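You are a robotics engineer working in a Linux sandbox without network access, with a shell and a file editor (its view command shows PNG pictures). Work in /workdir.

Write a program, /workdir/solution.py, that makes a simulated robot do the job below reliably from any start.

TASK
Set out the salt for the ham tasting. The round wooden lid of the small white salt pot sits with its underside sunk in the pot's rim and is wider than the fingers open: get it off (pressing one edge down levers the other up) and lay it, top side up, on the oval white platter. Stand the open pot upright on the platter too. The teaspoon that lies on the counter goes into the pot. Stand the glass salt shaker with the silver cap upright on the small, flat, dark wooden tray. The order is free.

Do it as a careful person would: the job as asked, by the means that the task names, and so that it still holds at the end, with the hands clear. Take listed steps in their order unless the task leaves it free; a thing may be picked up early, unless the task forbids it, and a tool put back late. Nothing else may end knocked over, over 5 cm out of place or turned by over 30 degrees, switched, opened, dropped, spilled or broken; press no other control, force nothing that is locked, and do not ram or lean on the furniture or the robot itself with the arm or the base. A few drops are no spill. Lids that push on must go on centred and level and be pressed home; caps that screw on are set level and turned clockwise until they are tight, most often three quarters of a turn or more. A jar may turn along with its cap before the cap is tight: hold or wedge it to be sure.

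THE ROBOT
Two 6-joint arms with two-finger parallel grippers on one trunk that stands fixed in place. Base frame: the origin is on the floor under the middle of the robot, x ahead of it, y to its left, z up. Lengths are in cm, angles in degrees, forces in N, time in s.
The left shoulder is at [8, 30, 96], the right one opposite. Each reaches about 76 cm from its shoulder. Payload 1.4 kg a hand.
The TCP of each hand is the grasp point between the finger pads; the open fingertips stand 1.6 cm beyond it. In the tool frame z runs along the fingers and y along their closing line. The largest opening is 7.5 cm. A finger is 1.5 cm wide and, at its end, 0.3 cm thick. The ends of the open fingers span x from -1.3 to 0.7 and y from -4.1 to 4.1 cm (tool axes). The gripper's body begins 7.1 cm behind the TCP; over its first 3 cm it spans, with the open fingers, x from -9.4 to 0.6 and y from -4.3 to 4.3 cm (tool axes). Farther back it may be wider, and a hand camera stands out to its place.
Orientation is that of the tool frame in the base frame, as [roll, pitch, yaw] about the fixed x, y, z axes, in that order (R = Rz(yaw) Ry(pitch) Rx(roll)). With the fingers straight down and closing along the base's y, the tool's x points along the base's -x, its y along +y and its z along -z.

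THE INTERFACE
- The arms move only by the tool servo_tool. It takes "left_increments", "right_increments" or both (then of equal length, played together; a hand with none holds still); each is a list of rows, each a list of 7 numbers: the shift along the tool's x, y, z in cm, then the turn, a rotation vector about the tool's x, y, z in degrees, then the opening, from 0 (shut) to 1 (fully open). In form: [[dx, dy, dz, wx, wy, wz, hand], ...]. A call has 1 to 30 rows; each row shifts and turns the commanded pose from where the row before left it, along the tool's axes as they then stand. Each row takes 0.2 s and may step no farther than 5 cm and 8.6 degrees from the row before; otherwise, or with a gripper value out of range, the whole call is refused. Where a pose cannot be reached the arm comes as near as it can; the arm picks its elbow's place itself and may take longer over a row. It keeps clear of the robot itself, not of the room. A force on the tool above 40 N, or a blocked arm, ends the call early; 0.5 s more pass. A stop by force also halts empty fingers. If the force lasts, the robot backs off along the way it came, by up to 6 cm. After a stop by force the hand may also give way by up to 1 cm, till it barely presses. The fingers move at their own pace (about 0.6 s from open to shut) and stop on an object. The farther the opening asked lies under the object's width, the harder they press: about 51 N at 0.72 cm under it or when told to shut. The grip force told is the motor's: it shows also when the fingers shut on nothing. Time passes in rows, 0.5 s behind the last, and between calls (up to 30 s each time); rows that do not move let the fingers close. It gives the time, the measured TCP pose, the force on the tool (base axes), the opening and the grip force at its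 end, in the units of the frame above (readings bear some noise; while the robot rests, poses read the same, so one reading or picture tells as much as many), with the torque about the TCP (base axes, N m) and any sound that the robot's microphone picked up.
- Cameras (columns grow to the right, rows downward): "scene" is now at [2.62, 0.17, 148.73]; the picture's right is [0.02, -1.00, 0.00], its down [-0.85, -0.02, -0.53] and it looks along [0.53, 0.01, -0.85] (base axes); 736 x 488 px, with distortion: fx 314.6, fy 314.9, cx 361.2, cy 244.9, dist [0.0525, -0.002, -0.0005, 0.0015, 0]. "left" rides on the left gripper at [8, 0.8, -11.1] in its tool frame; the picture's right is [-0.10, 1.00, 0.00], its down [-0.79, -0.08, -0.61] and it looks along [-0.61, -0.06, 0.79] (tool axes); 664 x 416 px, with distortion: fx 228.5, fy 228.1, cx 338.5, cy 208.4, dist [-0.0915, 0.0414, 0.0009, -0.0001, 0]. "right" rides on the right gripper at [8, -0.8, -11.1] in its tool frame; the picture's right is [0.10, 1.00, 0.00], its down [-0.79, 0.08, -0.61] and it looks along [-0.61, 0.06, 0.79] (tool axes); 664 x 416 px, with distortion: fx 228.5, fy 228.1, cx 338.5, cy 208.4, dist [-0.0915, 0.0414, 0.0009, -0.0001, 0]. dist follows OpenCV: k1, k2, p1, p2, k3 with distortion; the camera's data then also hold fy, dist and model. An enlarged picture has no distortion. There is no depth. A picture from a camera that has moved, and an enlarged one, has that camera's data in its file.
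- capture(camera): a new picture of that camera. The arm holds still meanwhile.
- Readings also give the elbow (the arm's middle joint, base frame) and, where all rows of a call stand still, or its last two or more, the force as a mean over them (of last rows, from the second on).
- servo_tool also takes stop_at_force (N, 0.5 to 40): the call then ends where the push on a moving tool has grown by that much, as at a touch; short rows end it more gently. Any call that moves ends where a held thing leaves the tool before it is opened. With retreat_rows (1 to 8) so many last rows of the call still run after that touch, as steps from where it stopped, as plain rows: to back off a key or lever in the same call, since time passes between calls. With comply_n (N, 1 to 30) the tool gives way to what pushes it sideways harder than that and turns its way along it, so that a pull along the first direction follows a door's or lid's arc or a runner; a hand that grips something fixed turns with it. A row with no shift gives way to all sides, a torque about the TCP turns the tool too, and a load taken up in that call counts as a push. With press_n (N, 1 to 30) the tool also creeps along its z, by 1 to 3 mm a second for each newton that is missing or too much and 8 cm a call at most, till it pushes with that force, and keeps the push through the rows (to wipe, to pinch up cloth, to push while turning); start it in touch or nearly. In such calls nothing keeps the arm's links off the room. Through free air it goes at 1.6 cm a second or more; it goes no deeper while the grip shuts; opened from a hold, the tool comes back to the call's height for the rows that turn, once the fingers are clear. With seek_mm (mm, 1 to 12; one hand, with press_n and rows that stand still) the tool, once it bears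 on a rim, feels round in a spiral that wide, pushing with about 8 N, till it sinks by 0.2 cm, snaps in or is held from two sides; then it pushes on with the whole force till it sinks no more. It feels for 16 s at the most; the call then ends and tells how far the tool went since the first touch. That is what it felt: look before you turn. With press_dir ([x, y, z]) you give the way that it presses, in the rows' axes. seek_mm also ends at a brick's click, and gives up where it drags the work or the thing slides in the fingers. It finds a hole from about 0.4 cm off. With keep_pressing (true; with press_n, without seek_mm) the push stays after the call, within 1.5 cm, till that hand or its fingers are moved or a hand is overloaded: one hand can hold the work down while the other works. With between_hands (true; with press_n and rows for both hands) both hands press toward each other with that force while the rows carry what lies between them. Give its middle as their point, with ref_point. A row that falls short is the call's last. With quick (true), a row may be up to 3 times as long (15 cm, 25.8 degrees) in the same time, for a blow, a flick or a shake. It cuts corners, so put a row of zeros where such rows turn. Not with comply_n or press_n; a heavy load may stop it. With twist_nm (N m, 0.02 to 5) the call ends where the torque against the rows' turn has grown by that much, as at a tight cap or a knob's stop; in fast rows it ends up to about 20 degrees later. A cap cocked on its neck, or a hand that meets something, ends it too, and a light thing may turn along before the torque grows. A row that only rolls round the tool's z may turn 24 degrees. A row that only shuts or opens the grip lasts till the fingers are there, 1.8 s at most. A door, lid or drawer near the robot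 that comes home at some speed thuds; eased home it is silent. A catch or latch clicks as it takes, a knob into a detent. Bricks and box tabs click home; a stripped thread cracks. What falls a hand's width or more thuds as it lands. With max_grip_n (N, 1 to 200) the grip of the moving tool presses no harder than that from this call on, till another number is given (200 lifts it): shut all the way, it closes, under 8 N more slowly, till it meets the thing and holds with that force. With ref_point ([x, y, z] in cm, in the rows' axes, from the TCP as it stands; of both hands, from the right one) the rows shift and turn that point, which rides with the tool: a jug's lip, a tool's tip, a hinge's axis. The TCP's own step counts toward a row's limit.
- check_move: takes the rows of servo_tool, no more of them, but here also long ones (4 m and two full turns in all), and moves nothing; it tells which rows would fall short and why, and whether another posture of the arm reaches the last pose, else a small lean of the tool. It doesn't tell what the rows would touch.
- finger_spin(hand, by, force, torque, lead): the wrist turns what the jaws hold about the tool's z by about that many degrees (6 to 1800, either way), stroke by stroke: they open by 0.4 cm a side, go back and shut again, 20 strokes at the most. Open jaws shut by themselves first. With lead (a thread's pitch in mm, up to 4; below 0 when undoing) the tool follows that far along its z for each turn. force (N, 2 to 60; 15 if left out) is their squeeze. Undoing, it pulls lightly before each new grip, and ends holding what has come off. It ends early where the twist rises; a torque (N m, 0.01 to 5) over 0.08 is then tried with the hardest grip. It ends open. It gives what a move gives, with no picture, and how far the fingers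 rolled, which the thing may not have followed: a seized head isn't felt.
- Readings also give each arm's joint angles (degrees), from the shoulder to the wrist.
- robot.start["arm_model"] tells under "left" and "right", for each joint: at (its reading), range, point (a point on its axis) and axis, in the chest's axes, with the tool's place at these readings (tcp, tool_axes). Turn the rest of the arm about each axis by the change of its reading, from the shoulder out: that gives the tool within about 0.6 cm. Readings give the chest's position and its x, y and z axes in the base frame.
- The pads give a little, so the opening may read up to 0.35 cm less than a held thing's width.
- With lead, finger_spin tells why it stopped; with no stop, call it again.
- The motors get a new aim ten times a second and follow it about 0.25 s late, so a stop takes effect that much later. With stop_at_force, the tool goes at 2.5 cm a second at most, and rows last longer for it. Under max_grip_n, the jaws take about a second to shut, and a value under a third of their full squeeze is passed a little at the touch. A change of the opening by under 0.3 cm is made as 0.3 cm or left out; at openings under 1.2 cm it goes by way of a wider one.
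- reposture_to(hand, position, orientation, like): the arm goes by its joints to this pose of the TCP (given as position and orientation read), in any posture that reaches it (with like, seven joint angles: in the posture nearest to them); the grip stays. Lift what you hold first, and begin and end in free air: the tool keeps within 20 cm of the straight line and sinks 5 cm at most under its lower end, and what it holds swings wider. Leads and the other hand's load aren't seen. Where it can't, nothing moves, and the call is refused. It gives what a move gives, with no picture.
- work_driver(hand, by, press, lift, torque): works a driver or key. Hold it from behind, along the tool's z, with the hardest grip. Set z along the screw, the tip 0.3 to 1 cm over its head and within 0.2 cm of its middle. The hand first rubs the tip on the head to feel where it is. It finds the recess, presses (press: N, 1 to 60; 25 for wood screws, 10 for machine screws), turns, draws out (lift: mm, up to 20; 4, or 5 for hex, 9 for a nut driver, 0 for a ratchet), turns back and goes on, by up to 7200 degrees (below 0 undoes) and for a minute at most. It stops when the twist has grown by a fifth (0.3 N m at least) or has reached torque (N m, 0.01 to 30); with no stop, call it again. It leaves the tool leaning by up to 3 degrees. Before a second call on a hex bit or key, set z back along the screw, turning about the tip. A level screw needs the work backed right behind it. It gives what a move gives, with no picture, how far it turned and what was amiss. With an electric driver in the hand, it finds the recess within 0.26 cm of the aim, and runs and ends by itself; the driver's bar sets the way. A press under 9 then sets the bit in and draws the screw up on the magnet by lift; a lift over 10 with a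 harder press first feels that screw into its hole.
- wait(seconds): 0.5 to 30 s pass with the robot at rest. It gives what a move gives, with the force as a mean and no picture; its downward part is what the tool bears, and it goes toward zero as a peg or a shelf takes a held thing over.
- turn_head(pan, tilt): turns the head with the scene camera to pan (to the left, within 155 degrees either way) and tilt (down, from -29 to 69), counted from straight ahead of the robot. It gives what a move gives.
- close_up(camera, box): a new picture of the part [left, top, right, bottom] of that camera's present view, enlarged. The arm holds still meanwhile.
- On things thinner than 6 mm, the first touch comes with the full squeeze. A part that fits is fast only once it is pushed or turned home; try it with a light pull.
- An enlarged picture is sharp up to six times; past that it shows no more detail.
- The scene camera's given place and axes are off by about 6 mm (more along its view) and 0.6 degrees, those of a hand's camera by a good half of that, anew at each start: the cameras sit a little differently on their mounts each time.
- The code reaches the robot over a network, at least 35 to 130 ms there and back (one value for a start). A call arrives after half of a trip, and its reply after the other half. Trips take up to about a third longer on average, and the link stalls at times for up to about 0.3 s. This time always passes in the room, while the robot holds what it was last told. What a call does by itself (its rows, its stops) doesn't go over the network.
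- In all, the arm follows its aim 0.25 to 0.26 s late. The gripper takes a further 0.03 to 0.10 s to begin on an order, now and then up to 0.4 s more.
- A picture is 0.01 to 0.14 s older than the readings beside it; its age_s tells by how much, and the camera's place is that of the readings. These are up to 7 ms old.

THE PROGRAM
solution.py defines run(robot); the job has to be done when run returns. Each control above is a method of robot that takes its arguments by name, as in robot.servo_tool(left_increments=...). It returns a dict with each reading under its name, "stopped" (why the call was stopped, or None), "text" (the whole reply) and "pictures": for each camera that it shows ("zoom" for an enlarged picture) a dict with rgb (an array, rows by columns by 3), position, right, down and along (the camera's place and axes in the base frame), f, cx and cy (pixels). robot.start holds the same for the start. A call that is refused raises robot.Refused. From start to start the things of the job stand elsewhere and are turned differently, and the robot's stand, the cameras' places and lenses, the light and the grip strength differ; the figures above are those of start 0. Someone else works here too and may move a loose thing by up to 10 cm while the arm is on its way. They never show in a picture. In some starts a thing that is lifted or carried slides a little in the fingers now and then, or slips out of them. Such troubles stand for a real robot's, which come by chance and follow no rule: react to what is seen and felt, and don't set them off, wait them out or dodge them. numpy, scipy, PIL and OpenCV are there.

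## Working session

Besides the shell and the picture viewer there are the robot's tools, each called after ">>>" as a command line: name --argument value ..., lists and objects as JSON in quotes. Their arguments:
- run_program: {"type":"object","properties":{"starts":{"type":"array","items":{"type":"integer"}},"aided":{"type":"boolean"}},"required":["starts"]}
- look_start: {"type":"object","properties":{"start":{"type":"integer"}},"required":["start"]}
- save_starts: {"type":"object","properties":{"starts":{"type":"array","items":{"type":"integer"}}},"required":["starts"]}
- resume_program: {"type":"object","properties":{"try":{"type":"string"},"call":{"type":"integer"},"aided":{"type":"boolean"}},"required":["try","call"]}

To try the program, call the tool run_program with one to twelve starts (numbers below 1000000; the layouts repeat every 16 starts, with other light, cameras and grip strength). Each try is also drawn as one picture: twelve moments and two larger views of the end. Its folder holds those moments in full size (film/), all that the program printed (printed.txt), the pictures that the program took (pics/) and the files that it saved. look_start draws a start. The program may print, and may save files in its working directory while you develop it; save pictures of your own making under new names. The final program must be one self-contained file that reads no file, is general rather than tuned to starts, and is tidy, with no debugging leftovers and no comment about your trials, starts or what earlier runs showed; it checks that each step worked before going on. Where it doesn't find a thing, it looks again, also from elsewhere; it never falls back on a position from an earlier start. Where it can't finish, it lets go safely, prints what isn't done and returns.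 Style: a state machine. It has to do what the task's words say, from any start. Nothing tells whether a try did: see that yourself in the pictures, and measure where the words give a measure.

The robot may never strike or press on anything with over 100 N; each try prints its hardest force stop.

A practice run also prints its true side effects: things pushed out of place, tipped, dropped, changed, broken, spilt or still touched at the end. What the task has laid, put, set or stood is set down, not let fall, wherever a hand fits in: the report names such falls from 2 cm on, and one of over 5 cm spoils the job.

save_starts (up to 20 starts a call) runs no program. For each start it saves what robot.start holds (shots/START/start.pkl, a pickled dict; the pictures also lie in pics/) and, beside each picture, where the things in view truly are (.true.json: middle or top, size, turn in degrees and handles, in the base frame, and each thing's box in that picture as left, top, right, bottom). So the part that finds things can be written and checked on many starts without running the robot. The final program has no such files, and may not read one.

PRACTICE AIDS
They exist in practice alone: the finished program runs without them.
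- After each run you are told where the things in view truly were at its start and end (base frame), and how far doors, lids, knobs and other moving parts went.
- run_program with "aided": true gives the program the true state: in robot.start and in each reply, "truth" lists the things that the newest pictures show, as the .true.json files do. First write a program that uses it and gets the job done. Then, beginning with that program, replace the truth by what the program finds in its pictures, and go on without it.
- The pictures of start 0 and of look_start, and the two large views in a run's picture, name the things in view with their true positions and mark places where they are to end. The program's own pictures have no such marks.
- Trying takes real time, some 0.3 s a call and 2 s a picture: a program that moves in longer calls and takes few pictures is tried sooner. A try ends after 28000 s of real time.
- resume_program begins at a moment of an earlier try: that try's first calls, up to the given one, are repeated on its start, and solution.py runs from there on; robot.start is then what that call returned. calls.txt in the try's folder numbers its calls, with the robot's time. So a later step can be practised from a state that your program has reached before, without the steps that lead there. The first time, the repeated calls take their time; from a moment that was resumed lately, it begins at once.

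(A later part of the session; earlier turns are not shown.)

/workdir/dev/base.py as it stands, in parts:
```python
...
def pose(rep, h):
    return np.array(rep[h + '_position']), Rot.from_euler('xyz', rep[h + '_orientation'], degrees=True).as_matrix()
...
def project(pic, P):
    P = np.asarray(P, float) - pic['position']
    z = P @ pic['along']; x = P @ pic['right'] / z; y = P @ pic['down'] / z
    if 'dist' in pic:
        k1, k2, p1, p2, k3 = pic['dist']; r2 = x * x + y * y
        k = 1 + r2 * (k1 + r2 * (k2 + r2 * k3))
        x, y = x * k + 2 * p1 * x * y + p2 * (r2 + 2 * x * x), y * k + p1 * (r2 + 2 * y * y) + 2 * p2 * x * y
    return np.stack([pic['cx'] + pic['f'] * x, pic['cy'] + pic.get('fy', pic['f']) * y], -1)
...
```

View /tmp/a.png

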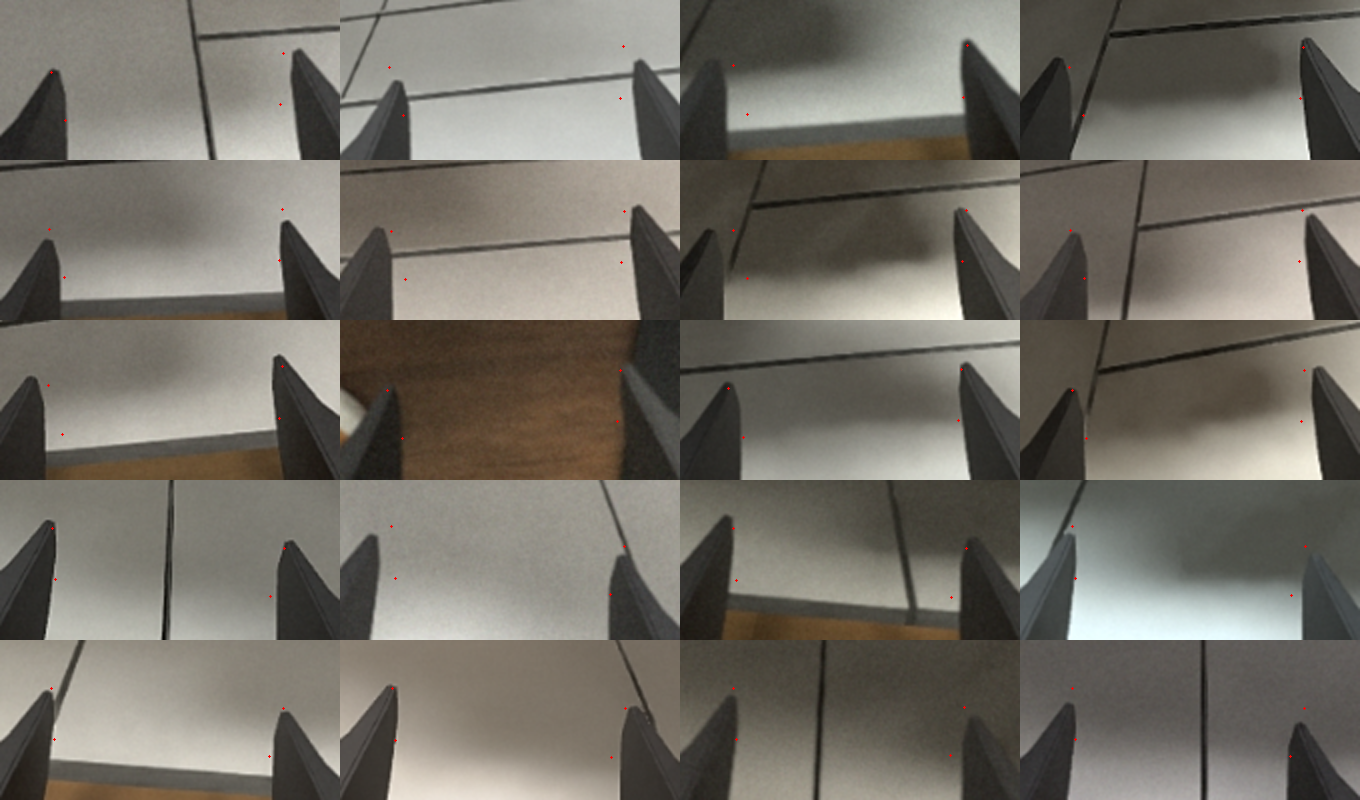

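```bash
mkdir -p /workdir/dev/src && cd /workdir/dev && cat > src/a_geometry.py <<'EOF'
import itertools
import math

import cv2
import numpy as np
from scipy.spatial.transform import Rotation

UP = np.array([0.0, 0.0, 1.0])
COUNTER = 90.0


# ---------------------------------------------------------------- geometry

def unit(v):
    return v / np.linalg.norm(v)


def level(degrees):
    """The level unit vector with this bearing."""
    a = math.radians(degrees)
    return np.array([math.cos(a), math.sin(a), 0.0])


def bearing(v):
    return math.degrees(math.atan2(v[1], v[0]))


def wrap(degrees):
    return (degrees + 180) % 360 - 180


def spin(axis, degrees):
    """The rotation about the x (0), y (1) or z (2) axis."""
    c, s = math.cos(math.radians(degrees)), math.sin(math.radians(degrees))
    i, j = (axis + 1) % 3, (axis + 2) % 3
    R = np.eye(3)
    R[i, i], R[i, j], R[j, i], R[j, j] = c, -s, s, c
    return R


def rotation(vector):
    return cv2.Rodrigues(np.radians(np.asarray(vector, float)))[0]


def rotation_vector(R):
    return Rotation.from_matrix(R).as_rotvec(degrees=True)


class Pose:
    def __init__(self, p, R=None):
        self.p = np.array(p, float)
        self.R = np.eye(3) if R is None else R

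    def __matmul__(self, other):
        if isinstance(other, Pose):
            return Pose(self.p + self.R @ other.p, self.R @ other.R)
        return self.p + np.asarray(other, float) @ self.R.T

    def inverse(self):
        return Pose(-self.R.T @ self.p, self.R.T)

    def moved(self, shift):
        return Pose(self.p + shift, self.R)

    def backed(self, distance):
        return self.moved(-distance * self.R[:, 2])

    def toward(self, other, share):
        turn = rotation(share * rotation_vector(self.R.T @ other.R))
        return Pose(self.p + share * (other.p - self.p), self.R @ turn)

    def apart(self, other):
        """Distance and angle to the other pose."""
        cosine = (np.trace(self.R.T @ other.R) - 1) / 2
        return np.linalg.norm(other.p - self.p), math.degrees(math.acos(np.clip(cosine, -1, 1)))

    def tilt(self):
        return math.degrees(math.acos(np.clip(self.R[2, 2], -1, 1)))


def between(poses, step, turn):
    """The poses along straight lines through the given ones, without the first."""
    out = []
    for a, b in zip(poses, poses[1:]):
        distance, angle = a.apart(b)
        n = max(1, math.ceil(distance / step), math.ceil(angle / turn))
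        out += [a.toward(b, (i + 1) / n) for i in range(n)]
    return out


EOF
cat > src/b_arm.py <<'EOF'
# ---------------------------------------------------------------- the arms

SIDE = {"left": 1, "right": -1}
FULL_GAP = 7.5
TIP = 1.5
UPPER_ARM, FOREARM, FOREARM_KINK, WRIST_LINK = 26.4, 25.22, 13.76, 7.4
WRIST_IN_TOOL = np.array([-4.4, 0.0, -16.63])
TOOL_AHEAD = np.array([[0.0, 0.0, 1.0], [0.0, 1.0, 0.0], [-1.0, 0.0, 0.0]])
# Joints: swing, shoulder, elbow, wrist pitch, wrist yaw, wrist roll.
JOINT_LOW = np.array([-100.0, -80.0, 14.0, -88.0, -88.0, -118.0])
JOINT_HIGH = np.array([100.0, 118.0, 175.0, 88.0, 88.0, 118.0])
# Balls (x, y, z, radius) in the tool frame that cover a finger and the rest of the hand.
FINGER_BALLS = np.array([[-0.3, 0.1, 0.7, 0.8], [-0.7, 0.2, -1.5, 1.2], [-1.2, 0.3, -4.0, 1.6],
                         [-4.5, 0.3, -5.3, 1.6], [-0.8, 0.8, -6.5, 1.3], [-7.8, 0.8, -6.5, 1.3]])
HAND_BALLS = np.array([[x, y, -8.7, 2.1] for x in (-1.2, -4.4, -7.6) for y in (-2.5, 2.5)]
                      + [[-4.4, 0, -12.5, 3.4], [-4.4, 0, -16.6, 4.0],
                         [2.0, 0, -11.8, 1.0], [5.0, 0, -11.8, 1.0], [8.3, 0, -11.8, 2.0]])


def tool(heading, pitch, roll=0.0):
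    """Tool axes for fingers that point along the heading and down by the pitch.

    With no roll they close sideways and the camera is under them.
    """
    return spin(2, heading) @ spin(1, pitch) @ spin(0, roll) @ TOOL_AHEAD


def shoulder(hand):
    return np.array([6.0, 30.0 * SIDE[hand], 96.0])


def joints_at(hand, pose):
    """The joint angles for a tool pose, and the reach in cm that is left over."""
    wrist = pose @ WRIST_IN_TOOL - shoulder(hand)
    swing = bearing(wrist)
    R = spin(2, -swing) @ pose.R
    pitch = math.atan2(-R[2, 2], R[0, 2])
    yaw = math.degrees(math.asin(np.clip(R[1, 2], -1, 1)))
    roll = math.degrees(math.atan2(R[1, 0], R[1, 1]))
    out = math.hypot(wrist[0], wrist[1]) - 2 - WRIST_LINK * math.cos(pitch)
    up = wrist[2] + WRIST_LINK * math.sin(pitch)
    span = math.hypot(out, up)
    bend = math.acos(np.clip((span ** 2 - UPPER_ARM ** 2 - FOREARM ** 2) / (2 * UPPER_ARM * FOREARM), -1, 1))
    lean = math.atan2(out, up) - math.atan2(FOREARM * math.sin(bend), UPPER_ARM + FOREARM * math.cos(bend))
    lean, elbow = math.degrees(lean), math.degrees(bend) + FOREARM_KINK
    q = np.array([swing, lean, elbow, math.degrees(pitch) - lean - elbow + 90, yaw, roll])
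    return q, UPPER_ARM + FOREARM - span


def arm_points(hand, q):
    """Elbow, end of the forearm and middle of the wrist."""
    angles = np.radians([q[1], q[1] + q[2] - FOREARM_KINK, q[1] + q[2] + q[3]])
    lengths = np.array([UPPER_ARM, FOREARM, WRIST_LINK])
    out, up = 2 + np.cumsum(lengths * np.sin(angles)), np.cumsum(lengths * np.cos(angles))
    return shoulder(hand) + np.outer(out, level(q[0])) + np.outer(up, UP)


def pose_at(hand, q):
    R = spin(2, q[0]) @ spin(1, q[1] + q[2] + q[3] - 90) @ spin(2, q[4]) @ spin(0, q[5]) @ TOOL_AHEAD
    return Pose(arm_points(hand, q)[2] - R @ WRIST_IN_TOOL, R)


def joint_room(hand, pose):
    """Degrees left to the nearest joint stop; negative where the pose is out of reach."""
    q, spare = joints_at(hand, pose)
    return min(np.min(q - JOINT_LOW), np.min(JOINT_HIGH - q), 4 * spare)


def balls_at(hand, pose, gap):
    """Centres and radii of balls that cover the arm; the fingers' come first."""
    finger = FINGER_BALLS + [0, gap / 2, 0, 0]
    local = np.vstack([finger, finger * [1, -1, 1, 1], HAND_BALLS])
    elbow, forearm_end, wrist = arm_points(hand, joints_at(hand, pose)[0])
    links = np.vstack([(wrist + forearm_end) / 2, np.linspace(forearm_end, elbow, 7),
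                       np.linspace(elbow, shoulder(hand), 6)[1:-1]])
    return np.vstack([pose @ local[:, :3], links]), np.r_[local[:, 3], np.full(len(links), 4.2)]


def clearance(hand, pose, gap, posts, fingers=True):
    """The least distance from the arm to the counter and to posts (x, y, radius, top)."""
    centres, radii = balls_at(hand, pose, gap)
    if not fingers:
        centres, radii = centres[2 * len(FINGER_BALLS):], radii[2 * len(FINGER_BALLS):]
    least = np.min(centres[:, 2] - radii) - COUNTER
    for x, y, radius, top in posts:
        beside = np.hypot(centres[:, 0] - x, centres[:, 1] - y) - radius
        above = centres[:, 2] - top
        least = min(least, np.min(np.hypot(np.maximum(beside, 0), np.maximum(above, 0)) - radii))
    return least


def joint_path(hand, postures):
    """Tool poses along straight lines in joint space, without the first."""
    out = []
    for a, b in zip(postures, postures[1:]):
        n = math.ceil(np.max(np.abs(b - a) * [1.6, 1.6, 1.2, 1, 1, 0.8]) / 5)
        out += [pose_at(hand, a + (b - a) * (i + 1) / n) for i in range(n)]
    return out


class Setback(Exception):
    """A step did not go as planned."""


class Arm:
    """One arm: keeps the commanded pose, which the soft joints only trail."""

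    def __init__(self, robot, hand):
        self.robot, self.hand = robot, hand
        self.read(robot.start)
        self.aim, self.opening = self.pose, self.gap

    def read(self, reply):
        angles = reply[self.hand + "_orientation"]
        self.pose = Pose(reply[self.hand + "_position"], Rotation.from_euler("xyz", angles, degrees=True).as_matrix())
        self.gap = reply[self.hand + "_finger_gap"]

    def follow(self, poses, step=1.5, turn=4.0, **options):
        """Moves the commanded pose through the poses."""
        path = [self.aim] + between([self.aim] + list(poses), step, turn)
        rows = [[*map(float, a.R.T @ (b.p - a.p)), *map(float, rotation_vector(a.R.T @ b.R)),
                 float(np.clip(self.opening / FULL_GAP, 0, 1))] for a, b in zip(path, path[1:])]
        for first in range(0, len(rows), 30):
            reply = self.robot.servo_tool(**{self.hand + "_increments": rows[first:first + 30]}, **options)
            self.read(reply)
            self.aim = path[min(first + 30, len(rows))]
            trouble = reply["stopped"] or next((key for key in reply if "out of reach" in key), None)
            if trouble:
                self.aim = self.pose
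                raise Setback(f"the {self.hand} arm stopped: {trouble}")

    def shift(self, offset, step=1.0):
        self.follow([self.aim.moved(offset)], step)

    def settle(self, pose, within=0.2, tries=3):
        """Makes up for sag and friction until the readings are at the pose."""
        for _ in range(tries):
            miss = pose.p - self.pose.p
            if np.linalg.norm(miss) < within:
                break
            aim = Pose(self.aim.p + miss, pose.R)
            if np.linalg.norm(aim.p - pose.p) > 3 or joint_room(self.hand, aim) < 0.5:
                break
            self.follow([aim])

    def go(self, pose, step=1.0, within=0.2):
        self.follow([pose], step)
        self.settle(pose, within)

    def grip(self, opening, force=200):
        """Opens or shuts the fingers and waits for them."""
        self.opening = opening
        self.follow([self.aim] * 7, max_grip_n=force)

    def travel(self, goal, posts, opening=None):
        """Takes the empty hand to the goal, over whatever stands in between."""
        start, end = joints_at(self.hand, self.aim)[0], joints_at(self.hand, goal)[0]
        paths = []
        for lifts in sorted(itertools.product((0, 10, 22, 38), repeat=2), key=sum):
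            over = [np.maximum(q - [0, lift, 0, 0, 0, 0], JOINT_LOW + 4) for q, lift in zip((start, end), lifts)]
            path = joint_path(self.hand, [start, *over, end]) or [goal]
            room = np.array([clearance(self.hand, pose, FULL_GAP, posts) for pose in [self.aim] + path])
            index = np.arange(len(room))
            wanted = np.minimum(3.5, np.minimum(room[0] + 0.4 * index, room[-1] + 0.4 * index[::-1]) - 0.3)
            paths.append((np.min(room - wanted), path))
            if paths[-1][0] >= 0:
                break
        if opening is not None:
            self.opening = opening
        self.follow(max(paths, key=lambda entry: entry[0])[1], 4.5, 8.0)

    def park(self, posts):
        """Folds the arm away to its side, out of the head's view of the counter."""
        self.travel(pose_at(self.hand, np.array([55.0 * SIDE[self.hand], -38, 112, 60, 0, 0])), posts, FULL_GAP)


EOF
cat > lib.py <<'EOF'
import glob,json,pickle,sys
for f in sorted(glob.glob('/workdir/dev/src/*.py')): exec(compile(open(f).read(),f,'exec'))
np.set_printoptions(precision=2,suppress=True,linewidth=200)
def load(f):
    d=json.load(open(f.replace('.png','.json'))); d={k:(np.array(v) if isinstance(v,list) else v) for k,v in d.items()}
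    d['rgb']=cv2.imread(f)[:,:,::-1].copy(); return d
def truth(s): return {t['name']:t for t in json.load(open(f'/workdir/shots/{s%16}/pics/000_scene.true.json'))['things']}
def sheet(ims,cols,w,out='/tmp/a.png'):
    ims=[cv2.resize(i,(w,int(i.shape[0]*w/i.shape[1])),interpolation=cv2.INTER_AREA if i.shape[1]>w else cv2.INTER_CUBIC) for i in ims]
    ims=[i if i.ndim==3 else np.dstack([i]*3) for i in ims]
    h=max(i.shape[0] for i in ims); ims=[np.pad(i,((0,h-i.shape[0]),(0,0),(0,0))) for i in ims]
    while len(ims)%cols: ims.append(ims[0]*0)
    cv2.imwrite(out,np.vstack([np.hstack(ims[i:i+cols]) for i in range(0,len(ims),cols)])[:,:,::-1])
EOF
cat > t.py <<'EOF'
from lib import *
for s in (0,1,9):
    st=pickle.load(open(f'/workdir/shots/{s}/start.pkl','rb'))
    for h in SIDE:
        P=Pose(st[h+'_position'],Rotation.from_euler('xyz',st[h+'_orientation'],degrees=True).as_matrix())
        q,sp=joints_at(h,P); print(q,st[h+'_joint angles'],pose_at(h,q).apart(P))
P=pose_at('left',np.array([55.0, -38, 112, 60, 0, 0])); print(P.p,arm_points('left',joints_at('left',P)[0]),clearance('left',P,7.5,[]))
EOF
python3 t.py
cat > /workdir/solution.py <<'EOF'
import sys; sys.path.insert(0,'/workdir/dev')
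from lib import *
import base
def run(robot):
    T={t['name']:t for t in robot.start['truth']}; C={n:np.array(t['centre']) for n,t in T.items()}
    arms={h:Arm(robot,h) for h in SIDE}; D={'truth':T,'pics':{}}
    for a in arms.values():
        a.follow([Pose([min(a.aim.p[0],28)-2,a.aim.p[1],108],tool(bearing(a.aim.p-shoulder(a.hand))*.5,60))],3,6); a.park([])
    mid=(C['serving platter']+C['teaspoon'])/2+[-3,-6,0]
    robot.turn_head(pan=bearing(mid),tilt=48)
    def cap(name,cam,box=None):
        r=robot.capture(camera=cam) if box is None else robot.close_up(camera=cam,box=[int(b) for b in box])
        p=r['pictures'][cam if box is None else 'zoom']
        if cam!='scene': p['tcp']=(arms[cam].pose.p,arms[cam].pose.R); p['hand']=cam; p['gap']=arms[cam].gap
        D['pics'][name]=p; return p
    pic=cap('scene','scene')
    def zoom(name,c,half):
        uv=base.project(pic,c); r=half*pic['f']/((c-pic['position'])@pic['along'])
        cap(name,'scene',[max(0,uv[0]-1.5*r),max(0,uv[1]-r),min(736,uv[0]+1.5*r),min(488,uv[1]+r)])
    zoom('all',mid,28)
    for n,half in (('salt bowl',9),('teaspoon',9),('salt shaker',10),('mill tray',9),('serving platter',15)): zoom(n,C[n],half)
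    for h in SIDE: cap('park_'+h,h)
    posts=[(*C['salt bowl'][:2],6.3,97.3),(*C['salt shaker'][:2],2.3,104)]+[(C['serving platter'][0],C['serving platter'][1]+d,12,92.8) for d in(-6,6)]
    def visit(name,cands,gap):
        sc=[(min(joint_room(h,P)/8,1,clearance(h,P,gap,posts)/2)-cost,i) for i,(h,P,cost) in enumerate(cands)]
        s,i=max(sc); h,P,_=cands[i]; print(name,h,round(s,2),joints_at(h,P)[0],clearance(h,P,gap,posts))
        for o in arms.values():
            if o.hand!=h and o.aim.p[1]*SIDE[o.hand]<44: o.park(posts)
        a=arms[h]; a.travel(P,posts,gap); print('   miss',a.pose.p-P.p); a.settle(P); print('   miss',a.pose.p-P.p); cap(name,h)
        return a
    c=C['salt shaker']+[0,0,1.5]
    visit('h_shaker',[(h,Pose(c,tool(bearing(c-shoulder(h))+d,p)).backed(8),abs(d)/200+abs(p-45)/100+(h=='left')*.1) for h in SIDE for d in(0,20,-20) for p in(35,45,55)],7.5)
    c=C['mill tray']+[0,0,11]
    visit('h_tray',[(h,Pose(c,tool(bearing(c-shoulder(h))+d,p)).backed(3),abs(d)/200+abs(p-45)/100+(h=='left')*.1) for h in SIDE for d in(0,20,-20) for p in(35,45,55)],7.5)
    c=C['salt bowl lid']
    visit('h_lid',[(h,Pose(c-11*level(bearing(c-shoulder(h))+d)+[0,0,2],tool(bearing(c-shoulder(h))+d,15,r)),abs(d)/200) for h in SIDE for d in(0,20,-20,40,-40) for r in(90,-90)],4)
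    cap('s_lid','scene')
    c=np.array(T['teaspoon']['handles'][0])+[0,0,6]; y=T['teaspoon']['yaw']
    visit('h_spoon',[(h,Pose(c,tool(y+d,p)),abs(p-90)/100) for h in SIDE for d in(0,180) for p in(60,70,80,90,100,110,120)],5)
    cap('s_spoon','scene')
    c=C['serving platter']+[-8,0,9]
    visit('h_platter',[(h,Pose(c,tool(bearing(c-shoulder(h)),p)),abs(p-38)/100) for h in SIDE for p in(30,38)],5)
    pickle.dump(D,open('data.pkl','wb')); print('\n'*3000)
EOF
```

```text
[ -0.28   7.86 118.28  53.46   0.3    0.32] [0.3, 7.9, 0.0, 118.3, 53.4, 90.3, -0.3] (np.float64(1.464821375527116e-14), 1.7075472925031877e-06)
[  0.05   8.06 118.33  53.52   0.3   -0.25] [0.1, 8.0, 0.0, 118.4, 53.5, 89.7, -0.2] (np.float64(1.0658141036401503e-14), 0.0)
[52.85 25.19 95.01 59.29  0.64 52.66] [-52.9, 25.2, 0.0, 95.0, 59.2, 90.6, -52.7] (np.float64(1.5888218580782548e-14), 1.2074182697257333e-06)
[  0.05   7.86 118.4   53.34   0.2   -0.15] [0.0, 7.9, 0.0, 118.4, 53.4, 89.8, -0.1] (np.float64(3.552713678800501e-15), 1.2074182697257333e-06)
[ 0.24  4.95 87.42 87.73  0.    0.24] [-0.3, 4.9, 0.0, 87.5, 87.7, 90.0, -0.3] (np.float64(1.0658141036401503e-14), 0.0)
[-36.21   1.39  90.87  87.65  -0.3  -36.02] [-36.2, 1.4, 0.0, 90.8, 87.7, 90.3, -35.9] (np.float64(1.464821375527116e-14), 0.0)
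[ 18.54  47.91 109.46] [[ -2.18  18.32 116.8 ]
 [ 10.38  36.26 129.32]
 [ 13.44  40.62 124.18]] 5.960696779043488
```

>>> run_program --starts '[8,9]' --aided true

```text
start 8: the program ran to its end; ended at 52 s after 32 calls; force stops 0; side effects: none; picture: runs/012_start8/film.png
truly, at the start (base frame, cm): salt bowl lid middle [45.0, 1.6, 96.4], turned -90.0 degrees; serving platter middle [64.5, -15.4, 91.4], turned -90.0 degrees; teaspoon middle [43.0, -14.8, 90.7], turned -45.0 degrees; salt bowl middle [45.0, 1.6, 93.0], turned -90.0 degrees; salt shaker middle [37.8, -27.6, 96.1], turned 64.0 degrees; mill tray middle [53.0, -38.4, 90.4], turned 0.0 degrees; salt shaker cap middle [37.8, -27.6, 102.6], turned 64.0 degrees; hob four zone key middle [40.8, 53.8, 90.6], slid to -0.0 (shut 0.0, open 0.2); hob three zone key middle [40.8, 57.8, 90.6], slid to -0.0 (shut 0.0, open 0.2); hob top drawer middle [54.3, 67.0, 71.1], slid to 0.0 (shut 0.0, open 41.0)
truly, at the end (base frame, cm): salt bowl lid middle [45.0, 1.6, 96.4], turned -90.0 degrees; serving platter middle [64.5, -15.4, 91.4], turned -90.0 degrees; teaspoon middle [43.0, -14.8, 90.7], turned -45.0 degrees; salt bowl middle [45.0, 1.6, 93.0], turned -90.0 degrees; salt shaker middle [37.8, -27.6, 96.1], turned 64.0 degrees; mill tray middle [53.0, -38.4, 90.4], turned 0.0 degrees; salt shaker cap middle [37.8, -27.6, 102.6], turned 64.0 degrees; big kitchen roll middle [85.0, -16.4, 101.4], turned -90.0 degrees; hob four zone key middle [40.8, 53.8, 90.6], slid to -0.0 (shut 0.0, open 0.2); hob three zone key middle [40.8, 57.8, 90.6], slid to -0.0 (shut 0.0, open 0.2); hob two zone key middle [40.8, 61.8, 90.6], slid to -0.0 (shut 0.0, open 0.2); hob one zone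 key middle [40.8, 65.8, 90.6], slid to -0.0 (shut 0.0, open 0.2); hob plus key middle [40.8, 71.8, 90.6], slid to -0.0 (shut 0.0, open 0.2); hob minus key middle [40.8, 75.8, 90.6], slid to -0.0 (shut 0.0, open 0.2); linen top drawer middle [51.9, -8.5, 58.0], slid to 0.0 (shut 0.0, open 41.0)
truly, parts that move: hob four zone key slides from 0 (shut) to 2 (open) mm: -0 at the start, -0 to -0 on the way, -0 at the end; hob three zone key slides from 0 (shut) to 2 (open) mm: -0 at the start, -0 to -0 on the way, -0 at the end; hob top drawer slides from 0 (shut) to 410 (open) mm: 0 at the start, 0 to 0 on the way, 0 at the end; hob two zone key slides from 0 (shut) to 2 (open) mm: -0 at the start, -0 to -0 on the way, -0 at the end; hob one zone key slides from 0 (shut) to 2 (open) mm: -0 at the start, -0 to -0 on the way, -0 at the end; hob plus key slides from 0 (shut) to 2 (open) mm: -0 at the start, -0 to -0 on the way, -0 at the end; hob minus key slides from 0 (shut) to 2 (open) mm: -0 at the start, -0 to -0 on the way, -0 at the end; linen top drawer slides from 0 (shut) to 410 (open) mm: 0 at the start, 0 to 0 on the way, 0 at the end

start 9: the program ran to its end; ended at 46 s after 33 calls; force stops 0; side effects: none; picture: runs/012_start9/film.png
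truly, at the start (base frame, cm): salt bowl lid middle [40.0, 16.1, 96.4], turned -90.0 degrees; serving platter middle [59.5, -0.9, 91.4], turned -90.0 degrees; teaspoon middle [37.1, -11.3, 90.7], turned -157.0 degrees; salt bowl middle [40.0, 16.1, 93.0], turned -90.0 degrees; salt shaker middle [41.2, -20.1, 96.1], turned -15.0 degrees; mill tray middle [58.9, -33.0, 90.4], turned 52.0 degrees; hob four zone key middle [35.8, 53.8, 90.6], slid to -0.0 (shut 0.0, open 0.2); hob three zone key middle [35.8, 57.8, 90.6], slid to -0.0 (shut 0.0, open 0.2); salt shaker cap middle [41.2, -20.1, 102.6], turned -15.0 degrees; hob two zone key middle [35.8, 61.8, 90.6], slid to -0.0 (shut 0.0, open 0.2); hob one zone key middle [35.8, 65.8, 90.6], slid to -0.0 (shut 0.0, open 0.2); spoon rest middle [71.3, 28.5, 91.0], turned -90.0 degrees
truly, at the end (base frame, cm): salt bowl lid middle [40.0, 16.1, 96.4], turned -90.0 degrees; serving platter middle [59.5, -0.9, 91.4], turned -90.0 degrees; teaspoon middle [37.1, -11.3, 90.7], turned -157.0 degrees; salt bowl middle [40.0, 16.1, 93.0], turned -90.0 degrees; salt shaker middle [41.2, -20.1, 96.1], turned -15.0 degrees; salt shaker cap middle [41.2, -20.1, 102.6], turned -15.0 degrees; hob four zone key middle [35.8, 53.8, 90.6], slid to -0.0 (shut 0.0, open 0.2); hob three zone key middle [35.8, 57.8, 90.6], slid to -0.0 (shut 0.0, open 0.2); big kitchen roll middle [80.0, -1.9, 101.4], turned -90.0 degrees; hob two zone key middle [35.8, 61.8, 90.6], slid to -0.0 (shut 0.0, open 0.2); hob one zone key middle [35.8, 65.8, 90.6], slid to -0.0 (shut 0.0, open 0.2); hob plus key middle [35.8, 71.8, 90.6], slid to -0.0 (shut 0.0, open 0.2); spoon rest middle [71.3, 28.5, 91.0], turned -90.0 degrees; hob minus key middle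 [35.8, 75.8, 90.6], slid to -0.0 (shut 0.0, open 0.2); hob power key middle [35.8, 79.8, 90.6], slid to -0.0 (shut 0.0, open 0.2); linen top drawer middle [46.9, -8.5, 58.0], slid to 0.0 (shut 0.0, open 41.0)
truly, parts that move: hob four zone key slides from 0 (shut) to 2 (open) mm: -0 at the start, -0 to -0 on the way, -0 at the end; hob three zone key slides from 0 (shut) to 2 (open) mm: -0 at the start, -0 to -0 on the way, -0 at the end; hob two zone key slides from 0 (shut) to 2 (open) mm: -0 at the start, -0 to -0 on the way, -0 at the end; hob one zone key slides from 0 (shut) to 2 (open) mm: -0 at the start, -0 to -0 on the way, -0 at the end; hob plus key slides from 0 (shut) to 2 (open) mm: -0 at the start, -0 to -0 on the way, -0 at the end; hob minus key slides from 0 (shut) to 2 (open) mm: -0 at the start, -0 to -0 on the way, -0 at the end; hob power key slides from 0 (shut) to 2 (open) mm: -0 at the start, -0 to -0 on the way, -0 at the end; linen top drawer slides from 0 (shut) to 410 (open) mm: 0 at the start, 0 to 0 on the way, 0 at the end
```

```bash
cd /workdir; ls; ls dev dev/src runs; cat solution.py; cat dev/lib.py; cat runs/012_start8/printed.txt | head -60
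```

```text
dev
pics
runs
shots
solution.py
start0
dev:
__pycache__
base.py
kin0.py
lib.py
mont.py
p1.py
pv.py
src
t.py
x.py

dev/src:
a_geometry.py
b_arm.py

runs:
002_start1
003_start0
004_start0
005_start13
006_start13
007_start13
008_start13
009_start13
010_start13
011_start13
012_start8
012_start9
import sys; sys.path.insert(0,'/workdir/dev')
from lib import *
import base
def run(robot):
    T={t['name']:t for t in robot.start['truth']}; C={n:np.array(t['centre']) for n,t in T.items()}
    arms={h:Arm(robot,h) for h in SIDE}; D={'truth':T,'pics':{}}
    for a in arms.values():
        a.follow([Pose([min(a.aim.p[0],28)-2,a.aim.p[1],108],tool(bearing(a.aim.p-shoulder(a.hand))*.5,60))],3,6); a.park([])
    mid=(C['serving platter']+C['teaspoon'])/2+[-3,-6,0]
    robot.turn_head(pan=bearing(mid),tilt=48)
    def cap(name,cam,box=None):
        r=robot.capture(camera=cam) if box is None else robot.close_up(camera=cam,box=[int(b) for b in box])
        p=r['pictures'][cam if box is None else 'zoom']
        if cam!='scene': p['tcp']=(arms[cam].pose.p,arms[cam].pose.R); p['hand']=cam; p['gap']=arms[cam].gap
        D['pics'][name]=p; return p
    pic=cap('scene','scene')
    def zoom(name,c,half):
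        uv=base.project(pic,c); r=half*pic['f']/((c-pic['position'])@pic['along'])
        cap(name,'scene',[max(0,uv[0]-1.5*r),max(0,uv[1]-r),min(736,uv[0]+1.5*r),min(488,uv[1]+r)])
    zoom('all',mid,28)
    for n,half in (('salt bowl',9),('teaspoon',9),('salt shaker',10),('mill tray',9),('serving platter',15)): zoom(n,C[n],half)
    for h in SIDE: cap('park_'+h,h)
    posts=[(*C['salt bowl'][:2],6.3,97.3),(*C['salt shaker'][:2],2.3,104)]+[(C['serving platter'][0],C['serving platter'][1]+d,12,92.8) for d in(-6,6)]
    def visit(name,cands,gap):
        sc=[(min(joint_room(h,P)/8,1,clearance(h,P,gap,posts)/2)-cost,i) for i,(h,P,cost) in enumerate(cands)]
        s,i=max(sc); h,P,_=cands[i]; print(name,h,round(s,2),joints_at(h,P)[0],clearance(h,P,gap,posts))
        for o in arms.values():
            if o.hand!=h and o.aim.p[1]*SIDE[o.hand]<44: o.park(posts)
        a=arms[h]; a.travel(P,posts,gap); print('   miss',a.pose.p-P.p); a.settle(P); print('   miss',a.pose.p-P.p); cap(name,h)
        return a
    c=C['salt shaker']+[0,0,1.5]
    visit('h_shaker',[(h,Pose(c,tool(bearing(c-shoulder(h))+d,p)).backed(8),abs(d)/200+abs(p-45)/100+(h=='left')*.1) for h in SIDE for d in(0,20,-20) for p in(35,45,55)],7.5)
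    c=C['mill tray']+[0,0,11]
    visit('h_tray',[(h,Pose(c,tool(bearing(c-shoulder(h))+d,p)).backed(3),abs(d)/200+abs(p-45)/100+(h=='left')*.1) for h in SIDE for d in(0,20,-20) for p in(35,45,55)],7.5)
    c=C['salt bowl lid']
    visit('h_lid',[(h,Pose(c-11*level(bearing(c-shoulder(h))+d)+[0,0,2],tool(bearing(c-shoulder(h))+d,15,r)),abs(d)/200) for h in SIDE for d in(0,20,-20,40,-40) for r in(90,-90)],4)
    cap('s_lid','scene')
    c=np.array(T['teaspoon']['handles'][0])+[0,0,6]; y=T['teaspoon']['yaw']
    visit('h_spoon',[(h,Pose(c,tool(y+d,p)),abs(p-90)/100) for h in SIDE for d in(0,180) for p in(60,70,80,90,100,110,120)],5)
    cap('s_spoon','scene')
    c=C['serving platter']+[-8,0,9]
    visit('h_platter',[(h,Pose(c,tool(bearing(c-shoulder(h)),p)),abs(p-38)/100) for h in SIDE for p in(30,38)],5)
    pickle.dump(D,open('data.pkl','wb')); print('\n'*3000)
import glob,json,pickle,sys
for f in sorted(glob.glob('/workdir/dev/src/*.py')): exec(compile(open(f).read(),f,'exec'))
np.set_printoptions(precision=2,suppress=True,linewidth=200)
def load(f):
    d=json.load(open(f.replace('.png','.json'))); d={k:(np.array(v) if isinstance(v,list) else v) for k,v in d.items()}
    d['rgb']=cv2.imread(f)[:,:,::-1].copy(); return d
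def truth(s): return {t['name']:t for t in json.load(open(f'/workdir/shots/{s%16}/pics/000_scene.true.json'))['things']}
def sheet(ims,cols,w,out='/tmp/a.png'):
    ims=[cv2.resize(i,(w,int(i.shape[0]*w/i.shape[1])),interpolation=cv2.INTER_AREA if i.shape[1]>w else cv2.INTER_CUBIC) for i in ims]
    ims=[i if i.ndim==3 else np.dstack([i]*3) for i in ims]
    h=max(i.shape[0] for i in ims); ims=[np.pad(i,((0,h-i.shape[0]),(0,0),(0,0))) for i in ims]
    while len(ims)%cols: ims.append(ims[0]*0)
    cv2.imwrite(out,np.vstack([np.hstack(ims[i:i+cols]) for i in range(0,len(ims),cols)])[:,:,::-1])
h_shaker right 1.0 [  4.32 -32.87 124.76  43.11  -0.     0.  ] 3.17076550350912
   miss [-0.1  -0.02 -0.1 ]
   miss [-0.1  -0.02 -0.1 ]
h_tray right 1.0 [-10.13   9.98  90.09  34.93  -0.     0.  ] 4.015725180501181
   miss [-0.07  0.36  0.03]
   miss [-0.06 -0.02 -0.03]
h_lid right 1.0 [ 49.79  -8.22 155.85 -42.37 -10.4  -87.18] 3.7641161508335355
   miss [-0.03 -0.21 -0.05]
   miss [ 0.1   0.12 -0.03]
h_spoon right 1.0 [  31.25   24.12   78.2    77.68    0.   -103.75] 4.949460204741451
   miss [-0.18 -0.07  0.04]
   miss [-0.18 -0.07  0.04]
h_platter right 1.0 [16.13 20.41 88.08 19.51  0.   -0.  ] 5.229684988674829
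   miss [-0.11  0.06  0.  ]
   miss [-0.11  0.06  0.  ]
```

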